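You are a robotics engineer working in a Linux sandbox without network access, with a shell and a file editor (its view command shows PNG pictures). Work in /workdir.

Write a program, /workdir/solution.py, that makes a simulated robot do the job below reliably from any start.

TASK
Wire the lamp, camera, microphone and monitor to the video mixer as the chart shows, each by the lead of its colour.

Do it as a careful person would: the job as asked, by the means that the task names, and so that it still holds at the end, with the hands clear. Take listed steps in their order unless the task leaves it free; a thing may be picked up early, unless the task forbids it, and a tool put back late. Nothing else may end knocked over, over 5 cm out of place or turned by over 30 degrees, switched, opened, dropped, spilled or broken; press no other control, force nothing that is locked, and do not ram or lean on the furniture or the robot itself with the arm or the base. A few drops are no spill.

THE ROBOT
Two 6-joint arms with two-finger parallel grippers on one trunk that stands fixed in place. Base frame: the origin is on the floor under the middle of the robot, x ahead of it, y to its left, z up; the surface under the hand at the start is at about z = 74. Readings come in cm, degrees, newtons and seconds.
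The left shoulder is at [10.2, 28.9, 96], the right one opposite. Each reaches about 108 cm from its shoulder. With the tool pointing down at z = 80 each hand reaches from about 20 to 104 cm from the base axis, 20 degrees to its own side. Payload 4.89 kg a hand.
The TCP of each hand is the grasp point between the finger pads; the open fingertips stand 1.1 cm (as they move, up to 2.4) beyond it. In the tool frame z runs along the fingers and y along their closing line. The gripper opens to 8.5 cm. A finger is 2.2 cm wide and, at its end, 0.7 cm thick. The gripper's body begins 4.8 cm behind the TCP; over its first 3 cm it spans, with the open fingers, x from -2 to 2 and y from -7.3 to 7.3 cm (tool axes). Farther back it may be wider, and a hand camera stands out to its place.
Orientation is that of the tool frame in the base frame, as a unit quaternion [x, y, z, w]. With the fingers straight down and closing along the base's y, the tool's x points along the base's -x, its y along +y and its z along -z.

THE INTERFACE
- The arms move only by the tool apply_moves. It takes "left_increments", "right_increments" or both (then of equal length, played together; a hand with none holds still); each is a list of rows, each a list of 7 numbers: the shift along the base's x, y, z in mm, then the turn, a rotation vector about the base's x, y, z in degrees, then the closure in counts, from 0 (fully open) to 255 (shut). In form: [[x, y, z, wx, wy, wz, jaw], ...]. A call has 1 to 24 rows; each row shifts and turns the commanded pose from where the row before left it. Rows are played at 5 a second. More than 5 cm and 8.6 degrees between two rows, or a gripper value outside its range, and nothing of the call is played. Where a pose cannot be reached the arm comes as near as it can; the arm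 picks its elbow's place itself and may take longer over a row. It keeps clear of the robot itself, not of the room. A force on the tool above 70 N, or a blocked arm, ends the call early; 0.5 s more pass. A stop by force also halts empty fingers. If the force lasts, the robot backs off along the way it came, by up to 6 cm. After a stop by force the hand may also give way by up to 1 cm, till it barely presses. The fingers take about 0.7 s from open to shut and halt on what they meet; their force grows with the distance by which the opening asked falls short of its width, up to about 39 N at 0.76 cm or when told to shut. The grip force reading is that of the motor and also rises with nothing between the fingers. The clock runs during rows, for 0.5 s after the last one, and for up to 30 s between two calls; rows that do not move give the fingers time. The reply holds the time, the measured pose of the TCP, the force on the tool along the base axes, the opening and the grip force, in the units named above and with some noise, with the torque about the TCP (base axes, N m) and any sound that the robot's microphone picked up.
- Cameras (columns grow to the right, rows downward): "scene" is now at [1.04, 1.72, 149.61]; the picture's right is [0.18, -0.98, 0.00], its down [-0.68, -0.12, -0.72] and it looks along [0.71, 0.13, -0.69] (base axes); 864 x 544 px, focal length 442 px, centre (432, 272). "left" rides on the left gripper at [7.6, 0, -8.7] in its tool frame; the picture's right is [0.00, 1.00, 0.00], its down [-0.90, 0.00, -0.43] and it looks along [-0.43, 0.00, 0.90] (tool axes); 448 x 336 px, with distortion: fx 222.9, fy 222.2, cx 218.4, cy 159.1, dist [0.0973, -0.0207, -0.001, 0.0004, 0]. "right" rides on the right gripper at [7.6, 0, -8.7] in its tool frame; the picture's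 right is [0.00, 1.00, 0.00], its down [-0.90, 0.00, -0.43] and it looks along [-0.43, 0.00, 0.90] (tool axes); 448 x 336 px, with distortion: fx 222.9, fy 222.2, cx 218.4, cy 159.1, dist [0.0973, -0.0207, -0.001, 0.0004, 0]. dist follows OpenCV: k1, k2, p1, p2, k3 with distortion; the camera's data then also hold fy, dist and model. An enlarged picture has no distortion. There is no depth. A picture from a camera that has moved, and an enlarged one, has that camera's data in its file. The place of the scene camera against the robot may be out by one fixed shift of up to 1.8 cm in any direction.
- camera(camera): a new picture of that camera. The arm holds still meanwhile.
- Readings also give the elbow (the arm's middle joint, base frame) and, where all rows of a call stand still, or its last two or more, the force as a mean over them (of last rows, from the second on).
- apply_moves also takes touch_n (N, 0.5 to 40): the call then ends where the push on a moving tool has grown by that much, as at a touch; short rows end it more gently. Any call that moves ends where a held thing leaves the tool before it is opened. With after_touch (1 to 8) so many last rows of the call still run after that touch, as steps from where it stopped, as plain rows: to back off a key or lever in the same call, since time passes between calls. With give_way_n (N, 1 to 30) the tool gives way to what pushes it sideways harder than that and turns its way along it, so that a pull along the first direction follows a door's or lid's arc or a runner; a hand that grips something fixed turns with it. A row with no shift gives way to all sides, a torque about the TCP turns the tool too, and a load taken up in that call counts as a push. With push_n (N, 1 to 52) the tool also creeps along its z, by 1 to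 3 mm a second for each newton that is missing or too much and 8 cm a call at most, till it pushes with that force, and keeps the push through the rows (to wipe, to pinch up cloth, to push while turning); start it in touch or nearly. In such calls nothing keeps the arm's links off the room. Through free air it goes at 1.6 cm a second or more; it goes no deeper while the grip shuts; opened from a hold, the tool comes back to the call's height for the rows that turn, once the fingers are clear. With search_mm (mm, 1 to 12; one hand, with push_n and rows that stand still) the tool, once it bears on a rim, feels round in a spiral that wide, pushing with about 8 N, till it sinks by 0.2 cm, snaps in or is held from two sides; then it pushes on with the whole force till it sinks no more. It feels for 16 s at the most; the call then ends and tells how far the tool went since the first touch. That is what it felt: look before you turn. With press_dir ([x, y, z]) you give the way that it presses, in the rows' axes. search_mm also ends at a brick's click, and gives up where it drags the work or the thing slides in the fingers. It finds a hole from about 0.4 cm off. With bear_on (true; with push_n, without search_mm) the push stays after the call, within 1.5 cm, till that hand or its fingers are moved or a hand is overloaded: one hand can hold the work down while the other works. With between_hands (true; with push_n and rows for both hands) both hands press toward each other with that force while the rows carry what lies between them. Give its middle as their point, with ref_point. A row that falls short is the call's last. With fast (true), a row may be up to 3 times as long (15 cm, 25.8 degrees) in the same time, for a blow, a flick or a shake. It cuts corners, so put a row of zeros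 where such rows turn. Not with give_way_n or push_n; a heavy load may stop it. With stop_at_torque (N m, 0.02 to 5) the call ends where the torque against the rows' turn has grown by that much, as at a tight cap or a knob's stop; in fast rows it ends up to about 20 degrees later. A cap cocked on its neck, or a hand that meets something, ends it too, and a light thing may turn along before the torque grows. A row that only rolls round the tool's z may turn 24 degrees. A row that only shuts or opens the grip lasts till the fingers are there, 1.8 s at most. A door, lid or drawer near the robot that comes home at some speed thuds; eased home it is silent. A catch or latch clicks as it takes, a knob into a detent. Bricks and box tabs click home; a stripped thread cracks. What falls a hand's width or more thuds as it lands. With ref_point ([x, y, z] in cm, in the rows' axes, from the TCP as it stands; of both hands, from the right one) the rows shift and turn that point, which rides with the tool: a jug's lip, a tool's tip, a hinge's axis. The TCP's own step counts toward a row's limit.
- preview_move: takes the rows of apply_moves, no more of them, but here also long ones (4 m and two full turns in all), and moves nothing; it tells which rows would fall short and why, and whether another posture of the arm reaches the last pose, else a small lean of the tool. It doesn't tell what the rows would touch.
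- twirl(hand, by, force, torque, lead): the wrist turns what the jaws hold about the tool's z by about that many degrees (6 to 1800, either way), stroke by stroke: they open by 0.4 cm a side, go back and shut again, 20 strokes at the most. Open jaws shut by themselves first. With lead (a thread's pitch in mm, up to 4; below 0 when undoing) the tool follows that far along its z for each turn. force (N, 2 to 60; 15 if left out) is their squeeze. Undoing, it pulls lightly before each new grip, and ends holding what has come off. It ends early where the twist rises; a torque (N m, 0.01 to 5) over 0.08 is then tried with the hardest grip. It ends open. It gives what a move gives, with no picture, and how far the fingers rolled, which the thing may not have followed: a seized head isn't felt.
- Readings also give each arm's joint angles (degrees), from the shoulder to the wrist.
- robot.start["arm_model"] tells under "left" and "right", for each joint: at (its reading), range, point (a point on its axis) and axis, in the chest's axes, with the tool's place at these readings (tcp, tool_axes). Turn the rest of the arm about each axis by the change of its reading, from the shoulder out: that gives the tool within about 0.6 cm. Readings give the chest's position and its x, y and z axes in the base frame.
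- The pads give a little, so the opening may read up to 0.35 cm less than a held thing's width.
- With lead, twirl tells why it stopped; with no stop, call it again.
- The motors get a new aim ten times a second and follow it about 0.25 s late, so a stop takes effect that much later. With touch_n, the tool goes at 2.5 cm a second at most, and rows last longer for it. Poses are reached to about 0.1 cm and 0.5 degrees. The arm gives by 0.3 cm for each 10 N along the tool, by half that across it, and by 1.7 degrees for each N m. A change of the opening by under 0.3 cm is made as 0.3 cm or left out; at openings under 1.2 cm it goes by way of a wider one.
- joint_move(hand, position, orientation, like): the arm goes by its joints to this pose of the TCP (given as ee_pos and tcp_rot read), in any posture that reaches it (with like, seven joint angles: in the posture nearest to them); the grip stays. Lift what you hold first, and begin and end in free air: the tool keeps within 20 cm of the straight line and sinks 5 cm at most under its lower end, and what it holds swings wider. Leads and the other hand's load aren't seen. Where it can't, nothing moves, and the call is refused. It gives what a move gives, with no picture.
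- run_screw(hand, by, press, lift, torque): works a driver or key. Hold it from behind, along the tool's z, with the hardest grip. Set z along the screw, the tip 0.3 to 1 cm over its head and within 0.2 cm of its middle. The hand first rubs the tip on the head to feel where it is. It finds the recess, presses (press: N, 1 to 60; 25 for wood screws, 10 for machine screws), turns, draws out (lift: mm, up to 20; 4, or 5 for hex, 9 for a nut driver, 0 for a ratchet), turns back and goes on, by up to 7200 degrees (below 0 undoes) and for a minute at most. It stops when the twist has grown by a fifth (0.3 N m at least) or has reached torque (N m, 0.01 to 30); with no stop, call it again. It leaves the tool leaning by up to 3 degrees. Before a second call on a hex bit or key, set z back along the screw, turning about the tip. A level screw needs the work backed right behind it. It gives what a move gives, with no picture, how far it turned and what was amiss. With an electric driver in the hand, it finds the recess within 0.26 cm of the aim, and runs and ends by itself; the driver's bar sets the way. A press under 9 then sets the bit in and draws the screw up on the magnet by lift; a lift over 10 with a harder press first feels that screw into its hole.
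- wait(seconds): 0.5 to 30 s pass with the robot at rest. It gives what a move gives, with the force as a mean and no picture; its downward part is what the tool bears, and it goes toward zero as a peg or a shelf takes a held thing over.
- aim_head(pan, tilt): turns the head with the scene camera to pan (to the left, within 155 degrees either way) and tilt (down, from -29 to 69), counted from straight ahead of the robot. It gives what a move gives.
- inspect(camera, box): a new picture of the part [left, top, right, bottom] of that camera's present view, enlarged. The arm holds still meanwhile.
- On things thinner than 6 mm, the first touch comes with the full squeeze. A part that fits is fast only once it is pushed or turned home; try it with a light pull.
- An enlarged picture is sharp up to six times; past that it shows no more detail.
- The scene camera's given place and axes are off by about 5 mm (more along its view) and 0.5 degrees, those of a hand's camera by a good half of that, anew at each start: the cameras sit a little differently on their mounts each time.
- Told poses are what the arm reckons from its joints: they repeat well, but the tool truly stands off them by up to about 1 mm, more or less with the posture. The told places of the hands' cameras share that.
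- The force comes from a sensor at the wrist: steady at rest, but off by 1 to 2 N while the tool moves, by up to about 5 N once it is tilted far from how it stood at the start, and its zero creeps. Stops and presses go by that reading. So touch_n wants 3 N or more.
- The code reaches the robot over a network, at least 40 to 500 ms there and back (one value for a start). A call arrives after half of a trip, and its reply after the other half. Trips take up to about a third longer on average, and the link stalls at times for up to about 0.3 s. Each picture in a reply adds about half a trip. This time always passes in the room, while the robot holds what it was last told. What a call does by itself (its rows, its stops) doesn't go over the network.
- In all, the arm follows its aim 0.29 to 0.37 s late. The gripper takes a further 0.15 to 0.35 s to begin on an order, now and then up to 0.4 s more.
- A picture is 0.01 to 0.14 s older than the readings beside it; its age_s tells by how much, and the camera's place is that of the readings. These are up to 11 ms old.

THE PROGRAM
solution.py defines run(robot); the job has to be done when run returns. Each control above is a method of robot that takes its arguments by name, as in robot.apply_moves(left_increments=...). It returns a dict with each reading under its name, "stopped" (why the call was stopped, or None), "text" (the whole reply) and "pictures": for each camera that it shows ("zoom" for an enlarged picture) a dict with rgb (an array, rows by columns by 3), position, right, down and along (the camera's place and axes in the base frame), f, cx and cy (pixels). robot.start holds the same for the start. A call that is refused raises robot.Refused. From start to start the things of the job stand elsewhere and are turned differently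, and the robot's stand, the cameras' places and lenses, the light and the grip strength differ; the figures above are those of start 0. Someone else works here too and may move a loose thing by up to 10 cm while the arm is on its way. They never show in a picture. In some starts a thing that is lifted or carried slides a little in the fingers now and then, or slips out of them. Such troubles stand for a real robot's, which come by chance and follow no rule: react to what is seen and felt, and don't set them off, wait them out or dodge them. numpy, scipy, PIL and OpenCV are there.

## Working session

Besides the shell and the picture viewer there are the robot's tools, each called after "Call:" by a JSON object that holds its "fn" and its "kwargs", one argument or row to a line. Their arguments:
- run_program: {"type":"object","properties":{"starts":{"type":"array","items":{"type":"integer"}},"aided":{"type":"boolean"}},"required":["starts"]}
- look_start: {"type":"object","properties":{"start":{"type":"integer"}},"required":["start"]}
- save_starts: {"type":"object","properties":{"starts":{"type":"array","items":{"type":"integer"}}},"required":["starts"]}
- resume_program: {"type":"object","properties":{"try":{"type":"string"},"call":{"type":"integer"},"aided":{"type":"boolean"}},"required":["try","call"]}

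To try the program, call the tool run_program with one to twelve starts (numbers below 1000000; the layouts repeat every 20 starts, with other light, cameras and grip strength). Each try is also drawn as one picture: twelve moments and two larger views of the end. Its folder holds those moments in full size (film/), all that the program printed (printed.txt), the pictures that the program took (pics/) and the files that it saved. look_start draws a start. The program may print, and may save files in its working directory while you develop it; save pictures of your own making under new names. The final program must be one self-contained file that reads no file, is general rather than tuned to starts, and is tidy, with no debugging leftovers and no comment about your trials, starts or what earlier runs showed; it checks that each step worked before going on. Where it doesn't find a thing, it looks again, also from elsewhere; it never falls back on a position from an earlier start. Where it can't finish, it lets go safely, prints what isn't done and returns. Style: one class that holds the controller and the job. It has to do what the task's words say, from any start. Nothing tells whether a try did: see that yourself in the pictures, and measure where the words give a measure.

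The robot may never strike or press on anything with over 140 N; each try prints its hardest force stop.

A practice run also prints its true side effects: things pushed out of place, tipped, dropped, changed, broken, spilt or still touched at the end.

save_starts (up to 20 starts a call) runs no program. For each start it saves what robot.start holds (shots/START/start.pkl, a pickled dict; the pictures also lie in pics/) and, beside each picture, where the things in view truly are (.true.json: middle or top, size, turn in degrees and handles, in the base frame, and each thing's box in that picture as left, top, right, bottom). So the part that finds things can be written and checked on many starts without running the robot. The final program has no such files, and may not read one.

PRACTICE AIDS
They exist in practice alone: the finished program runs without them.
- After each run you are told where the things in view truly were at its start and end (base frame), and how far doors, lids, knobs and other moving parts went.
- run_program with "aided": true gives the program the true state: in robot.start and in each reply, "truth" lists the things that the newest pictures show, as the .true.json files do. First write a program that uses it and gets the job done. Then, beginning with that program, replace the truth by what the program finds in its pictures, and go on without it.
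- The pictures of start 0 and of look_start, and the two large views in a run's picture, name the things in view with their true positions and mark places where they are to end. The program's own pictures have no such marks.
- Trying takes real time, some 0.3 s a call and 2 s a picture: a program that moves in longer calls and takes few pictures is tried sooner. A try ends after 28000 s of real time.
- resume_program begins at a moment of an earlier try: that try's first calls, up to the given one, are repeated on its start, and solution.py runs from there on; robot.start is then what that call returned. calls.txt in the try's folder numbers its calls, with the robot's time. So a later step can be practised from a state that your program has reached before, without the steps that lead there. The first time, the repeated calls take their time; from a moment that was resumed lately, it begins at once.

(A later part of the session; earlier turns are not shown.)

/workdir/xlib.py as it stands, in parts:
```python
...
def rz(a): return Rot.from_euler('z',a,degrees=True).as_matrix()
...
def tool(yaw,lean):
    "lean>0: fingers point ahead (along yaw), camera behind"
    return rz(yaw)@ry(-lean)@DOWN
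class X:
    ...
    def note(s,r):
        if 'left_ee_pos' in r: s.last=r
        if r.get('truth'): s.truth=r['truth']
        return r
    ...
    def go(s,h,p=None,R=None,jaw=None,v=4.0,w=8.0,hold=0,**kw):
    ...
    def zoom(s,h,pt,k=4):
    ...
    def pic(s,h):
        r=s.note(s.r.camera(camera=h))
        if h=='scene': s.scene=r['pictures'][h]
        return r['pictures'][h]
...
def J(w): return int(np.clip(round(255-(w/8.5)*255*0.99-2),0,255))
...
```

```bash
cd /workdir && ls && cat xlib.py && cat e2.py && cat an.py && cat mont.py && cat last.sh
```

```text
an.py
e1.py
e2.py
last.sh
mont.py
my
pics
runs
shots
solution.py
start0
xlib.py
import numpy as np, time, pickle, json, os
from scipy.spatial.transform import Rotation as Rot
def unit(v):
    v=np.asarray(v,float); return v/np.linalg.norm(v)
def rz(a): return Rot.from_euler('z',a,degrees=True).as_matrix()
def ry(a): return Rot.from_euler('y',a,degrees=True).as_matrix()
def rx(a): return Rot.from_euler('x',a,degrees=True).as_matrix()
DOWN=np.diag([-1.,1,-1])
def tool(yaw,lean):
    "lean>0: fingers point ahead (along yaw), camera behind"
    return rz(yaw)@ry(-lean)@DOWN
class X:
    def __init__(s,robot):
        s.r=robot; s.last=robot.start; s.jaw={h:(0 if robot.start.get(h+'_grip_width',8.5)>8 else 255) for h in('left','right')}; s.truth=robot.start.get('truth'); s.log=[]
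        if 'left_ee_pos' not in s.last: s.note(robot.wait(seconds=0.5))
    def note(s,r):
        if 'left_ee_pos' in r: s.last=r
        if r.get('truth'): s.truth=r['truth']
        return r
    def pose(s,h): return np.array(s.last[h+'_ee_pos']),Rot.from_quat(s.last[h+'_tcp_rot']).as_matrix()
    def go(s,h,p=None,R=None,jaw=None,v=4.0,w=8.0,hold=0,**kw):
        p0,R0=s.pose(h)
        p=p0 if p is None else np.array(p,float); R=R0 if R is None else R
        if jaw is not None: s.jaw[h]=jaw
        rv=Rot.from_matrix(R@R0.T).as_rotvec(degrees=True); d=p-p0
        n=max(1,int(np.ceil(max(np.linalg.norm(d)/v,np.linalg.norm(rv)/w))))
        rows=[[*map(float,d*10/n),*map(float,rv/n),s.jaw[h]]]*n+[[0]*6+[s.jaw[h]]]*hold
        while rows:
            r=s.note(s.r.apply_moves(**{h+'_increments':rows[:24]},**kw)); rows=rows[24:]
            if r['stopped']: print('STOP',r['stopped']); break
        p1,R1=s.pose(h)
        e=np.linalg.norm(p1-p); a=np.degrees(Rot.from_matrix(R@R1.T).magnitude())
        if e>0.15 or a>0.7: print('off',h,np.round(p1-p,2),round(a,2),s.last[h+'_joint angles'])
        return r
    def cam(s,h):
        p,R=s.pose(h)
        A=np.array([[0,1,0],[-.903,0,-.43],[-.43,0,.903]])
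        return p+R@[7.6,0,-8.7],A@R.T
    def zoom(s,h,pt,k=4):
        if h=='scene':
            c=s.scene; P=np.array(c['position']); A=np.array([c['right'],c['down'],c['along']]); f,cx,cy,W,H=c['f'],432,272,864,544
        else:
            P,A=s.cam(h); f,cx,cy,W,H=222.9,218.4,159.1,448,336
        q=A@(np.array(pt)-P); u=cx+f*q[0]/q[2]; v=cy+f*q[1]/q[2]
        w,hh=W/k/2,H/k/2
        u=np.clip(u,w,W-w); v=np.clip(v,hh,H-hh)
        r=s.note(s.r.inspect(camera=h,box=[int(round(x)) for x in(u-w,v-hh,u+w,v+hh)]))
        return r['pictures']['zoom']
    def pic(s,h):
        r=s.note(s.r.camera(camera=h))
        if h=='scene': s.scene=r['pictures'][h]
        return r['pictures'][h]
    def show(s,*names):
        for t in s.truth:
            if any(n in t['name'] for n in names): print('  T',{k:v for k,v in t.items() if k not in('size','foot_top_z','box')})
    def st(s,h,tag=''):
        l=s.last; print(tag,l['time_s'],l[h+'_ee_pos'],'F',l[h+'_force'],'T',l[h+'_torque'],'w',l[h+'_grip_width'],l[h+'_grasp_force'],l[h+'_joint angles'])
    def plug(s,name,near):
        s.pic('scene')
        t=min([t for t in s.truth if t['name']==name+' plug'],key=lambda t:np.linalg.norm(np.array(t['centre'][:2])-near[:2]))
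        print('  plug',t['centre'],t['yaw'],t['tilt'])
        return t
def J(w): return int(np.clip(round(255-(w/8.5)*255*0.99-2),0,255))
def steps(x,h,d,n,mm,fmax=30,pics=()):
    d=unit(d); r=x.note(x.r.wait(seconds=0.5)); f0=np.array(r[h+'_mean force']); p0=x.pose(h)[0]
    for i in range(n):
        r=x.note(x.r.apply_moves(**{h+'_increments':[[*map(float,d*mm),0,0,0,x.jaw[h]]]}))
        f=np.array(r[h+'_force'])-f0
        print('  step',round((i+1)*mm,1),np.round((x.pose(h)[0]-p0)*10,1),np.round(f,1),r['stopped'] or '',[l for l in r['text'].split('\n') if 'sound' in l or 'hear' in l or 'click' in l])
        if -f@d>fmax: break
import sys
def scan(x,h,s,F,R,tipt,d,e1,e2,offs):
    out=[]
    cmd=x.pose(h)[0]
    def mv(q,hold=0):
        nonlocal cmd
        x.note(x.r.apply_moves(**{h+'_increments':[[*map(float,(q-cmd)*10),0,0,0,255]]+[[0]*6+[255]]*hold})); cmd=q
    tip=lambda: x.pose(h)[0]+x.pose(h)[1]@tipt-s
    for o in offs:
        q=s+e1*o[0]+e2*o[1]-R@tipt
        mv(q-d*0.2,1); t=tip(); f0=np.array(x.last[h+'_force'])
        mv(q+d*0.3,1); t2=tip(); f=np.array(x.last[h+'_force'])-f0
        print('o %.1f %.1f -> %.1f %.1f depth %.1f F %.1f %.1f %.1f'%(10*t@e1,10*t@e2,10*t2@e1,10*t2@e2,10*t2@d,-f@d,f@e1,f@e2)); out.append((t2@d,o))
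        mv(q-d*0.2)
    return out
def finish(x,h,s,F,R,tipt,d,e1,e2):
    x.go(h,s-d*1.2-R@tipt,R,hold=2); x.zoom(h,s,4); x.go(h,s-d*.3-R@tipt,R,hold=2)
    g=np.arange(-.21,.22,.06)
    def best(o,k):
        m=max(v for v,_ in o); lo=min(v for v,_ in o); return np.mean([p[k] for v,p in o if v>(m+lo)/2])
    a=best(scan(x,h,s,F,R,tipt,d,e1,e2,[(v,0) for v in g]),0)
    b=best(scan(x,h,s,F,R,tipt,d,e1,e2,[(a,v) for v in g]),1)
    scan(x,h,s,F,R,tipt,d,e1,e2,[(a,b)]); x.zoom(h,s,4)
    steps(x,h,d,13,2.0,22); x.zoom(h,s,4)
    steps(x,h,-d,1,4); x.go(h,jaw=J(3.2)); x.go(h,x.pose(h)[0]-R[:,2]*8); x.go(h,[45,55 if h=='left' else -55,105],tool(0,0)); x.pic('scene'); x.zoom('scene',s-[6,0,0],4); x.show('lamp','mic','camera')
def dev(x,h,col,near,s,syaw,L):
    t=x.plug(col,near); c=np.array(t['centre']); yaw=(t['yaw']+90)%360-180; a=15
    x.go(h,c+[-3,0,18],tool(yaw/2,0),jaw=J(3.5))
    R=tool(yaw,a); d=rz(yaw)[:,0]; g=c-d*(L-2.2); p=g-R[:,2]*1.75+[0,0,0.4]
    x.go(h,p+[0,0,12],R); x.go(h,p,R,hold=2); x.go(h,jaw=255); x.st(h); p,R=x.pose(h); tipt=R.T@(c+d*L-p); tipt[1]=0
    x.go(h,p+[0,0,3]); x.go(h,p+[0,0,3],tool(yaw/2,a)); R=tool(syaw,a); x.go(h,R=R); F=rz(syaw)
    finish(x,h,np.array(s),F,R,tipt,F[:,0],F[:,1],F[:,2])
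def mix(x,h,col,near,s,syaw,L):
    t=x.plug(col,near); c=np.array(t['centre']); yaw=t['yaw']-90; a=33
    y1=(yaw+360)%360-180
    R=tool(y1,-a); d=rz(yaw)[:,0]; g=c-d*(L-2.2); p=g-R[:,2]*1.75+[0,0,0.55]
    x.go(h,p+[0,0,4],R,jaw=J(3.5)); x.go(h,p,R,hold=2); x.go(h,jaw=255); x.st(h,'grip'); p,R=x.pose(h); tipt=R.T@(c+d*L-p); tipt[1]=0
    x.go(h,p+[0,0,8],tool(y1,0)); R=tool(syaw,90-a); F=rz(syaw)
    finish(x,h,np.array(s),F,R,tipt,-F[:,2],F[:,1],F[:,0])
def run(robot):
    sys.stdout=open('log.txt','w',buffering=1)
    x=X(robot); n=int(os.getcwd().split('start')[-1])
    x.go('left',[45,60,105]); x.go('right',[45,-55,105])
    if n==30: dev(x,'right','yellow',[62,-11],[76,-12,77],0,2.7)
    if n==50: dev(x,'left','red',[58,46],np.array([83.9,38.7,77])-rz(16)[:,0]*5.5,16,2.5)
    if n==70: dev(x,'left','blue',[65,19],[74.1,24,77],0,2.45)
    if n==90: mix(x,'left','blue',[58,7],np.array([82.6,5.4,78.8])+rz(5)@[-2.5,4,0],5,2.45)
    if n==7:
        h='left'; c=np.array([82.5,0.5,74]); R=tool(0,45); tipt=np.array([-0.9,0,2.3]); pt=np.array([-6.5,2,3.8]); piv=np.array([5.5,0,0])
        q=lambda t,e:c+(piv+ry(t)@(pt-piv)+[e,0,0])-R@tipt
        x.go('right',[62,-20,82],tool(50,45))
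        x.go(h,q(0,-1.5)+[0,0,5],R,jaw=J(1.6)); x.go(h,q(0,-1.5)); x.go(h,q(0,0.8),touch_n=3,v=0.25); x.st(h,'touch'); print(np.round(x.pose(h)[0]-q(0,0),2))
        steps(x,h,[1,0,0],1,2); steps(x,h,[0.5,0,1],6,3); x.zoom('right',[76,-5,75],3); x.zoom(h,[76,0,75],1.5); x.show('mixer')
        x.r.wait(seconds=6); x.zoom('right',[76,-5,75],3)
        steps(x,h,[-0.3,0,-1],3,5); x.go(h,[65,2,92],tool(0,10)); x.pic(h); x.show('mixer')
import json,cv2,numpy as np
class P:
    def __init__(s,f):
        f=f.replace('.png',''); s.d=d=json.load(open(f+'.json')); s.im=cv2.imread(f+'.png')
        s.p=np.array(d['position']); s.A=np.array([d['right'],d['down'],d['along']])
        s.K=np.array([[d['f'],0,d['cx']],[0,d.get('fy',d['f']),d['cy']],[0,0,1]]); s.dist=np.array(d.get('dist',[0.]*5),float)
    def ray(s,u,v):
        q=cv2.undistortPoints(np.array([[[u,v]]],float),s.K,s.dist)[0,0]; return s.A.T@[q[0],q[1],1]
    def hit(s,u,v,ax,val):
        r=s.ray(u,v); return np.round(s.p+r*(val-s.p[ax])/r[ax],2)
    def ortho(s,o,a,b,na,nb,res):
        g=np.array(o)+np.arange(na)[None,:,None]*res*np.array(a)+np.arange(nb)[:,None,None]*res*np.array(b)
        q=((g-s.p)@s.A.T).reshape(-1,3)
        uv=cv2.projectPoints(q,np.zeros(3),np.zeros(3),s.K,s.dist)[0].reshape(nb,na,2).astype(np.float32)
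        return cv2.remap(s.im,uv[...,0],uv[...,1],cv2.INTER_CUBIC)
import sys,cv2,numpy as np,glob
def mont(files,out,cols=2,w=None,label=True):
    ims=[cv2.imread(f) if isinstance(f,str) else f for f in files]
    if w is None: w=ims[0].shape[1]
    ims=[cv2.resize(i,(w,int(i.shape[0]*w/i.shape[1])),interpolation=cv2.INTER_AREA if w<i.shape[1] else cv2.INTER_CUBIC) for i in ims]
    h=max(i.shape[0] for i in ims)
    ims=[np.vstack([i,np.zeros((h-i.shape[0],w,3),np.uint8)]) for i in ims]
    if label:
        for i,f in zip(ims,files):
            if isinstance(f,str): cv2.putText(i,f.split('/')[-1][:-4],(3,14),0,0.45,(0,255,255),1)
    while len(ims)%cols: ims.append(ims[0]*0)
    cv2.imwrite(out,np.vstack([np.hstack(ims[r:r+cols]) for r in range(0,len(ims),cols)]))
if __name__=="__main__":
    mont(sys.argv[4:],sys.argv[1],int(sys.argv[2]),int(sys.argv[3]))
d=$(ls -d runs/* | tail -1); echo $d; cut -c1-200 $d/printed.txt | head -${1:-100}
python3 mont.py my/a.png 4 448 $(ls $d/pics/*.png | grep -v /000_)
```

```bash
cd /workdir && ls runs && ls runs/010_start90/pics runs/010_start7/pics && cat runs/010_start90/printed.txt | head -80
```

```text
002_start0
003_start9
004_start9
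005_start9
006_start9
007_start0
007_start1
007_start13
007_start7
008_start10
009_start110
009_start30
009_start50
009_start7
009_start70
009_start90
010_start30
010_start50
010_start7
010_start70
010_start90
runs/010_start7/pics:
000_left.json
000_left.png
000_right.json
000_right.png
000_scene.json
000_scene.png
020_zoom.json
020_zoom.png
021_zoom.json
021_zoom.png
024_zoom.json
024_zoom.png
031_left.json
031_left.png

runs/010_start90/pics:
000_left.json
000_left.png
000_right.json
000_right.png
000_scene.json
000_scene.png
003_scene.json
003_scene.png
011_zoom.json
011_zoom.png
074_zoom.json
074_zoom.png
084_zoom.json
084_zoom.png
092_scene.json
092_scene.png
093_zoom.json
093_zoom.png
```

```bash
cd /workdir && python3 mont.py my/a.png 3 560 runs/010_start90/pics/{011,074,084}_zoom.png runs/010_start7/pics/{020,021,024}_zoom.png && cat runs/010_start90/log.txt | cut -c1-220 | head -60
```

```text
  plug [58.5, 7.2, 74.6] -119.0 89
off left [ 0.08 -0.08 -0.11] 0.25 [22.8, 50.2, 0.0, 65.5, 82.6, 93.6, -5.1]
grip 11.5 [59.56, 6.66, 76.64] F [-1.2, 0.6, 0.1] T [-0.05, -0.13, 0.01] w 2.12 31.7 [22.6, 52.4, 0.0, 67.5, 87.2, 93.2, -5.5]
o -2.0 0.0 -> -2.5 0.0 depth -0.9 F 6.8 0.9 -0.8
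o -2.6 -0.0 -> -1.6 -0.3 depth -1.0 F 7.7 0.4 -1.3
o -1.6 0.6 -> -1.6 0.5 depth -0.7 F 6.4 1.2 -0.3
o -0.5 -0.1 -> -0.7 -0.1 depth -1.0 F 6.6 0.8 -0.9
o -0.6 0.1 -> 0.0 -0.1 depth -0.9 F 7.9 0.4 -1.4
o -0.1 -0.2 -> 0.7 -0.4 depth -0.8 F 7.9 0.7 -0.4
o 0.5 -0.2 -> 1.2 -0.3 depth -0.9 F 8.1 1.7 -1.2
o 1.3 -0.4 -> 1.7 -0.4 depth -0.8 F 6.9 1.5 -0.9
o 0.3 -2.7 -> -0.2 -3.6 depth -0.1 F 5.8 -0.8 -1.7
o 1.3 -1.7 -> 1.2 -1.5 depth -0.9 F 6.5 -0.3 -0.2
o 1.1 -2.3 -> 1.1 -1.4 depth -0.9 F 6.6 0.3 0.3
o 1.0 -1.8 -> 1.1 -0.4 depth -0.8 F 6.0 0.2 -0.8
o 0.9 -0.9 -> 1.0 -0.7 depth -0.8 F 6.9 0.2 -0.5
o 1.3 0.5 -> 1.2 0.5 depth -0.9 F 5.9 0.3 -0.9
o 1.3 0.2 -> 1.1 0.9 depth -0.9 F 6.2 0.4 0.5
o 1.1 0.9 -> 1.2 1.0 depth -0.6 F 5.1 0.9 -0.2
o 0.9 -2.6 -> 1.2 -2.6 depth -0.9 F 6.0 0.4 -0.7
  step 2.0 [ 0.   0.4 -1.1] [-0.1  0.3  0.2]  []
  step 4.0 [-0.1  0.4 -1.2] [-0.   0.1  3.7]  []
  step 6.0 [-0.2  0.4 -1.3] [-0.6  0.4  7.7]  []
  step 8.0 [-0.3  0.3 -1.5] [-0.8  0.6 11.9]  []
  step 10.0 [-0.4  0.3 -1.6] [-0.9  1.  15.6]  []
  step 12.0 [-0.3 -0.2 -1.9] [-3.7  1.1 19.4]  []
  step 14.0 [-0.4 -0.3 -1.9] [-3.5  1.4 22.6]  []
  step 4 [0.4 0.  0.3] [ 1.2 -0.5 -6.3]  []
off left [ 0.1  -0.01 -0.81] 0.96 [24.8, 45.8, 0.0, 105.3, 204.1, 114.6, 17.4]
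off left [-0.14 -0.05 -0.09] 0.57 [-37.6, -13.2, 0.0, 115.4, 102.4, 89.8, -38.1]
```

View /workdir/my/a.png

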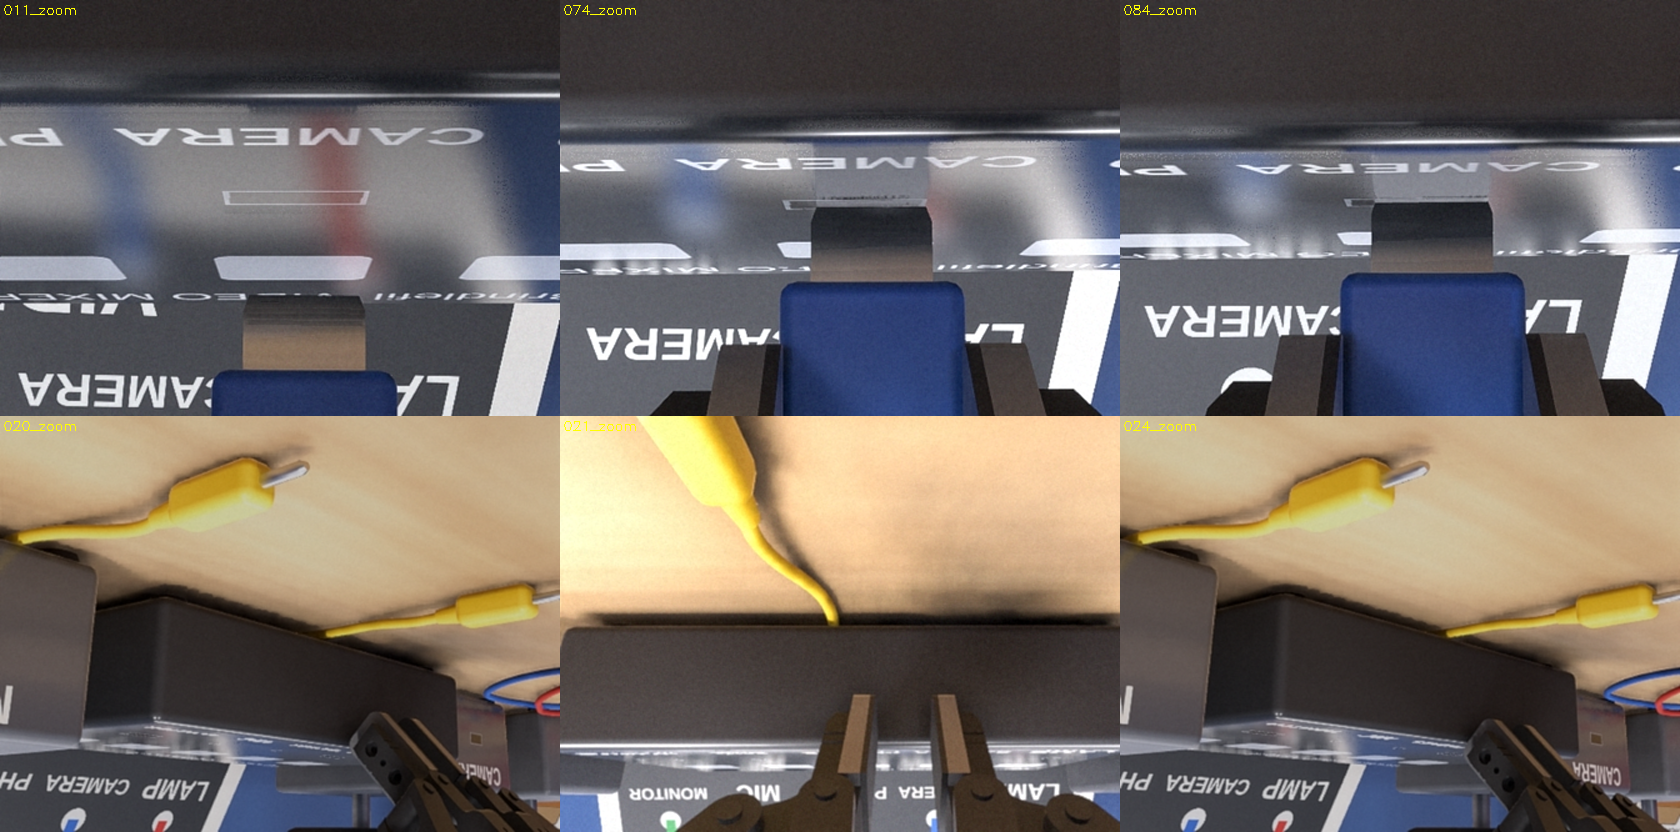

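```bash
cd /workdir && cut -c1-200 runs/010_start7/log.txt; python3 -c "
import pickle,json
for n in (0,5,11):
    s=pickle.load(open(f'shots/{n}/start.pkl','rb')); print(s['chest position'],s['head pan, tilt'],s['left_ee_pos'],s['right_ee_pos'],s['left_grip_width'],{k:v for k,v in s['pictures']['left'].items() if k in('f','fy','cx','cy','dist')})
for j in s['arm_model']['left']['joints'] if 'joints' in s['arm_model']['left'] else [s['arm_model']['left']]: print(j)
import glob
t=json.load(open(glob.glob('shots/0/pics/*scene.true.json')[0]))
t=t if isinstance(t,list) else t.get('things',t)
for x in t:
    if 'red' in x['name'] or 'chart' in x['name']: print(x)
"; python3 mont.py my/a.png 3 560 shots/{0,3,7}/pics/*left.png runs/008_start10/pics/{026,027,028}_zoom.png
```

```text
STOP stopped in row 8 (left hand): the force on the tool changed by as much as was asked; the commanded pose now lies on the row's line, as far along as the tool got
off left [-0.96 -0.05 -0.01] 0.0 [26.0, 52.4, 0.0, 94.1, 188.5, 108.2, 19.0]
touch 16.1 [73.58, 2.45, 78.78] F [0.5, -0.4, 0.1] T [0.02, 0.1, 0.06] w 1.72 0.1 [26.0, 52.4, 0.0, 94.1, 188.5, 108.2, 19.0]
[-0.16 -0.05 -0.01]
  step 2 [ 0.1 -0.1 -0.1] [-5.7 -0.5  1.8]  []
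  step 3 [0.7 0.  0.7] [-1.4  0.9 -3.4]  []
  step 6 [1.8 0.  2.3] [-2.3  1.3 -5.2]  []
  step 9 [ 1.9 -0.2  4. ] [-5.1  1.3 -7.9]  []
  step 12 [ 4.2 -0.2  8. ] [-1.9  0.5 -6.1]  []
  step 15 [ 4.4 -0.3  9.7] [-4.1  1.4 -6.9]  []
  step 18 [ 6.5  0.  13.1] [-2.5  1.6 -6.2]  []
  T {'name': 'video mixer', 'centre': [83.1, 0.5, 76.5], 'yaw': -91.0, 'tilt': 1}
  step 5 [-1.8  0.  -2.7] [-0.8 -1.   4.4]  []
  step 10 [-3.4 -0.1 -4.5] [-1.9 -0.2  9.8]  []
  step 15 [ -4.1  -0.1 -14.3] [ 0.1 -0.4  0.8]  []
  T {'name': 'video mixer', 'centre': [83.1, 0.5, 76.5], 'yaw': -91.0, 'tilt': 0}
[0.0, 0.0, 95.99] [10.1, 43.7] [64.57, 46.76, 105.05] [67.8, -21.76, 102.54] 8.52 {'f': 222.9, 'cx': 218.4, 'cy': 159.1, 'fy': 222.2, 'dist': array([ 0.0973, -0.0207, -0.001 ,  0.0004,  0.    ])}
[0.01, -0.01, 95.99] [-0.3, 46.1] [57.06, 23.68, 104.15] [58.08, -14.31, 105.37] 8.53 {'f': 222.9, 'cx': 218.4, 'cy': 159.1, 'fy': 222.2, 'dist': array([ 0.0973, -0.0207, -0.001 ,  0.0004,  0.    ])}
[0.01, -0.0, 96.02] [6.4, 45.8] [55.77, 29.78, 106.86] [62.27, -17.88, 102.86] 8.51 {'f': 222.9, 'cx': 218.4, 'cy': 159.1, 'fy': 222.2, 'dist': array([ 0.0973, -0.0207, -0.001 ,  0.0004,  0.    ])}
{'at': [-1.35, 1.33, 0.0, 99.59, 100.89, 89.98, -1.37], 'range': [[-170.0, 170.0], [-95.0, 112.0], [0.0, 0.0], [2.0, 164.0], [-66.0, 273.0], [-170.0, 170.0], [-175.0, 175.0]], 'point': [[6.0, 42.0, 0.0], [6.32, 28.2, 0.0], [6.32, 28.2, 0.0], [7.0, 41.32, 42.49], [45.48, 42.23, 35.06], [45.78, 29.53, 35.06], [55.78, 29.76, 25.06]], 'axis': [[0.0, 0.0, -1.0], [-0.0235, 0.9997, 0.0], [0.0, 0.0, 0.0], [-0.0235, 0.9997, 0.0], [0.0235, -0.9997, 0.0], [0.9997, 0.0235, -0.0005], [0.0005, 0.0004, 1.0]], 'slides': [False, False, False, False, False, False, False], 'tcp': [55.77, 29.76, 10.85], 'tool_axes': [[-1.0, 0.0003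, 0.0005], [0.0003, 1.0, -0.0004], [-0.0005, -0.0004, -1.0]]}
{'name': 'red lead', 'centre': [85.6, 35.9, 74.4], 'corners': [[75.1, 30.8, 74.6], [84.7, 28.4, 74.2], [90.6, 40.6, 74.7], [81.5, 45.9, 74.6]], 'top_z': 74.7, 'box': [319, 231, 389, 275]}
{'name': 'red plug', 'centre': [79.4, 46.6, 74.6], 'size': [1.2, 1.2, 5.0], 'yaw': -107.0, 'tilt': 90, 'foot_top_z': [74.0, 75.2], 'box': [306, 251, 320, 263]}
{'name': 'red plug', 'centre': [72.9, 31.3, 74.6], 'size': [1.2, 1.2, 5.0], 'yaw': -104.0, 'tilt': 90, 'foot_top_z': [74.0, 75.2], 'box': [358, 275, 370, 289]}
{'name': 'red tape gun', 'centre': [82.4, 65.4, 76.9], 'size': [30.7, 12.5, 5.8], 'yaw': 10.0, 'tilt': 0, 'foot_top_z': [74.0, 79.8], 'handles': [[73.5, 62.1, 76.9]], 'box': [224, 193, 287, 279]}
```

View /workdir/my/a.png

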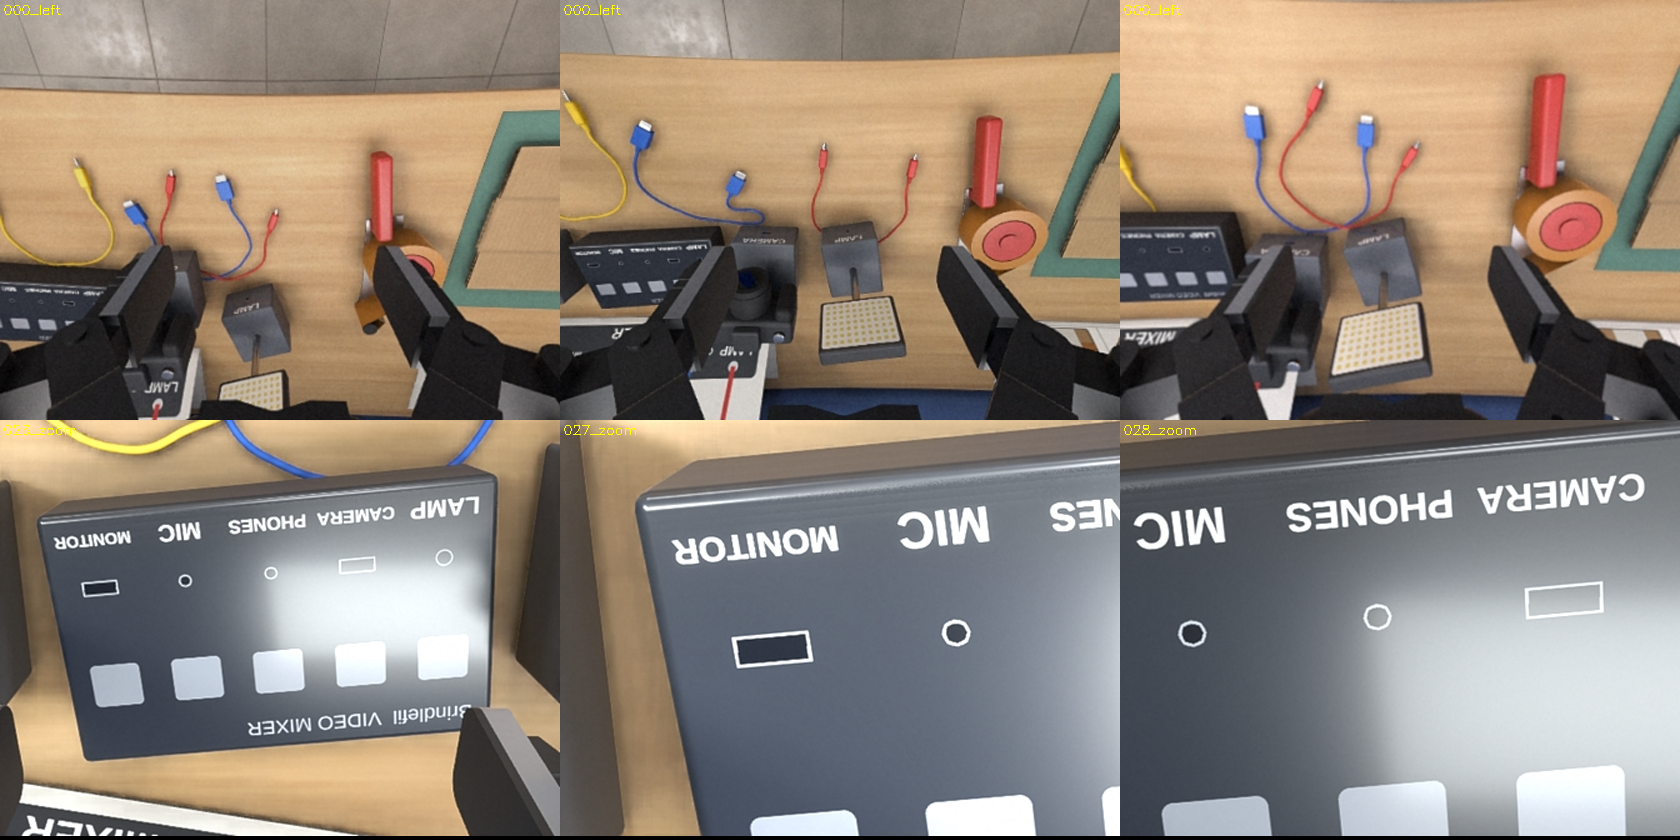

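```bash
cd /workdir && cat > e3.py <<'EOF'
import sys
def run(robot):
    sys.stdout=open('log.txt','w',buffering=1)
    x=X(robot); D=[]
    def keep(tag,p,h=None,**kw):
        e=dict(tag=tag,pic=p,hand=h,**kw)
        if h: e.update(pos=x.last[h+'_ee_pos'],rot=x.last[h+'_tcp_rot'],width=x.last[h+'_grip_width'])
        D.append(e)
    def insp(h,box): return x.note(robot.inspect(camera=h,box=box))['pictures']['zoom']
    P={'left':[38,58,103],'right':[38,-56,103]}
    for h in P: x.go(h,P[h]); keep('finger',insp(h,[106,150,330,318]),h)
    keep('full',x.pic('scene')); T={t['name']:t for t in x.truth}; plugs=[t for t in x.truth if t['name'].endswith('plug')]; truth=x.truth
    k=1350/x.scene['f']
    for y in(33,-20): keep('tile',x.zoom('scene',[69,y,74],k))
    keep('chart',x.zoom('scene',[97,5,92],k))
    def port(h,name,depth):
        t=[v for n,v in T.items() if name in n][0]; yaw=t['yaw']+90; F=rz(yaw); s=np.array([*t['centre'][:2],77])-F[:,0]*depth/2
        x.go(h,s+F@[-12,0,16],tool(yaw,20))
        x.go(h,s+F@[-5,0,6],tool(yaw,20)); keep('port',x.zoom(h,s+[0,0,1],3),h,name=name,s=s,yaw=yaw)
        x.go(h,s+F@[-7,4,7],tool(yaw-10,40)); keep('port2',x.zoom(h,s+[0,0,1],3),h,name=name,s=s,yaw=yaw)
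        x.go(h,s+F@[-12,0,16],tool(yaw,20))
    def mixer(h):
        t=T['video mixer']; yaw=t['yaw']+90; F=rz(yaw); s=np.array([*t['centre'][:2],78.8])-F[:,0]*2.5
        for o,dy,l in(([-3,0,11],0,5),([-1,0,11],50 if h=='right' else -50,5),([-7,0,9],0,30),([-1.5,4 if h=='left' else -8,7],0,55)):
            x.go(h,s+F@o,tool(yaw+dy,l)); keep('mixer',x.zoom(h,s+F@[0,o[1],0],1.6 if l<50 else 2),h,s=s,yaw=yaw,lean=l)
        x.go(h,s+F@[-16,0,16],tool(0,0)); keep('finger2',insp(h,[106,150,330,318]),h)
    def plug(h,col,L,w,side):
        t=min([t for t in plugs if col in t['name']],key=lambda t:t['centre'][0]); c=np.array(t['centre']); tip=t['yaw']-90
        if T['video mixer']['centre'][0]-6.5-c[0]<(17 if side else 12.5): side=1; lean=0
        else: lean=-34 if side else 15
        head=np.degrees(np.arctan2(c[1]-(42 if h=='left' else -42),c[0]-6))+(13 if h=='left' else -13)
        yaw=(tip+180*side-head+180)%360-180
        if abs(yaw)>168: side=1; lean=0; yaw=(yaw+360)%360-180
        yaw+=head; R=tool(yaw,lean); d=rz(tip)[:,0]; p=c-d*(L-2.2)-R[:,2]*1.75+[0,0,0.3+abs(lean)*0.007]
        x.go(h,[c[0]-3,c[1],97],tool(yaw/2,0),jaw=J(w+1.5)); x.go(h,R=tool(yaw,0))
        x.go(h,p+[0,0,5],R); keep('plug',x.zoom(h,c,3),h,t=t,side=side,lean=lean)
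        x.go(h,p,R); x.go(h,jaw=255); keep('grip',x.zoom(h,c,4),h,t=t,side=side,lean=lean)
        x.go(h,p+[0,0,2.5],R); keep('held',x.zoom(h,c+[0,0,2.5],4),h,t=t,side=side,lean=lean,now=[t for t in x.truth if t['name']==col+' plug'])
        x.go(h,p+[0,0,.1],R); x.go(h,jaw=J(w+1.5)); x.go(h,[c[0]-3,c[1],97],tool(yaw,0)); x.go(h,R=tool(yaw/2,0),jaw=0); x.go(h,R=tool(0,0))
    port('left','lamp',11); port('left','camera',12); mixer('left')
    n=int(os.getcwd().split('start')[-1])
    plug('left','blue',2.45,2.1,n%2); plug('left','red',2.5,1.2,1-n%2); x.go('left',P['left'])
    port('right','monitor',11); port('right','microphone',11); mixer('right')
    plug('right','green',2.45,2.1,1-n%2); plug('right','yellow',2.7,1.2,n%2); x.go('right',P['right'])
    pickle.dump(dict(D=D,truth=truth),open('data.pkl','wb'))
EOF
cat xlib.py e3.py > solution.py; python3 -c "
import json,glob
t=json.load(open(glob.glob('shots/0/pics/*scene.true.json')[0]))
t=t if isinstance(t,list) else t.get('things',t)
print([x['name'] for x in t])"; df -h . | tail -1
```

```text
['red lead', 'red plug', 'red plug', 'blue lead', 'blue plug', 'blue plug', 'yellow lead', 'yellow plug', 'yellow plug', 'green lead', 'green plug', 'green plug', 'field monitor', 'desk microphone', 'red tape gun', 'video camera']
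/dev/vda        252G  1.6G   80G   2% /
```

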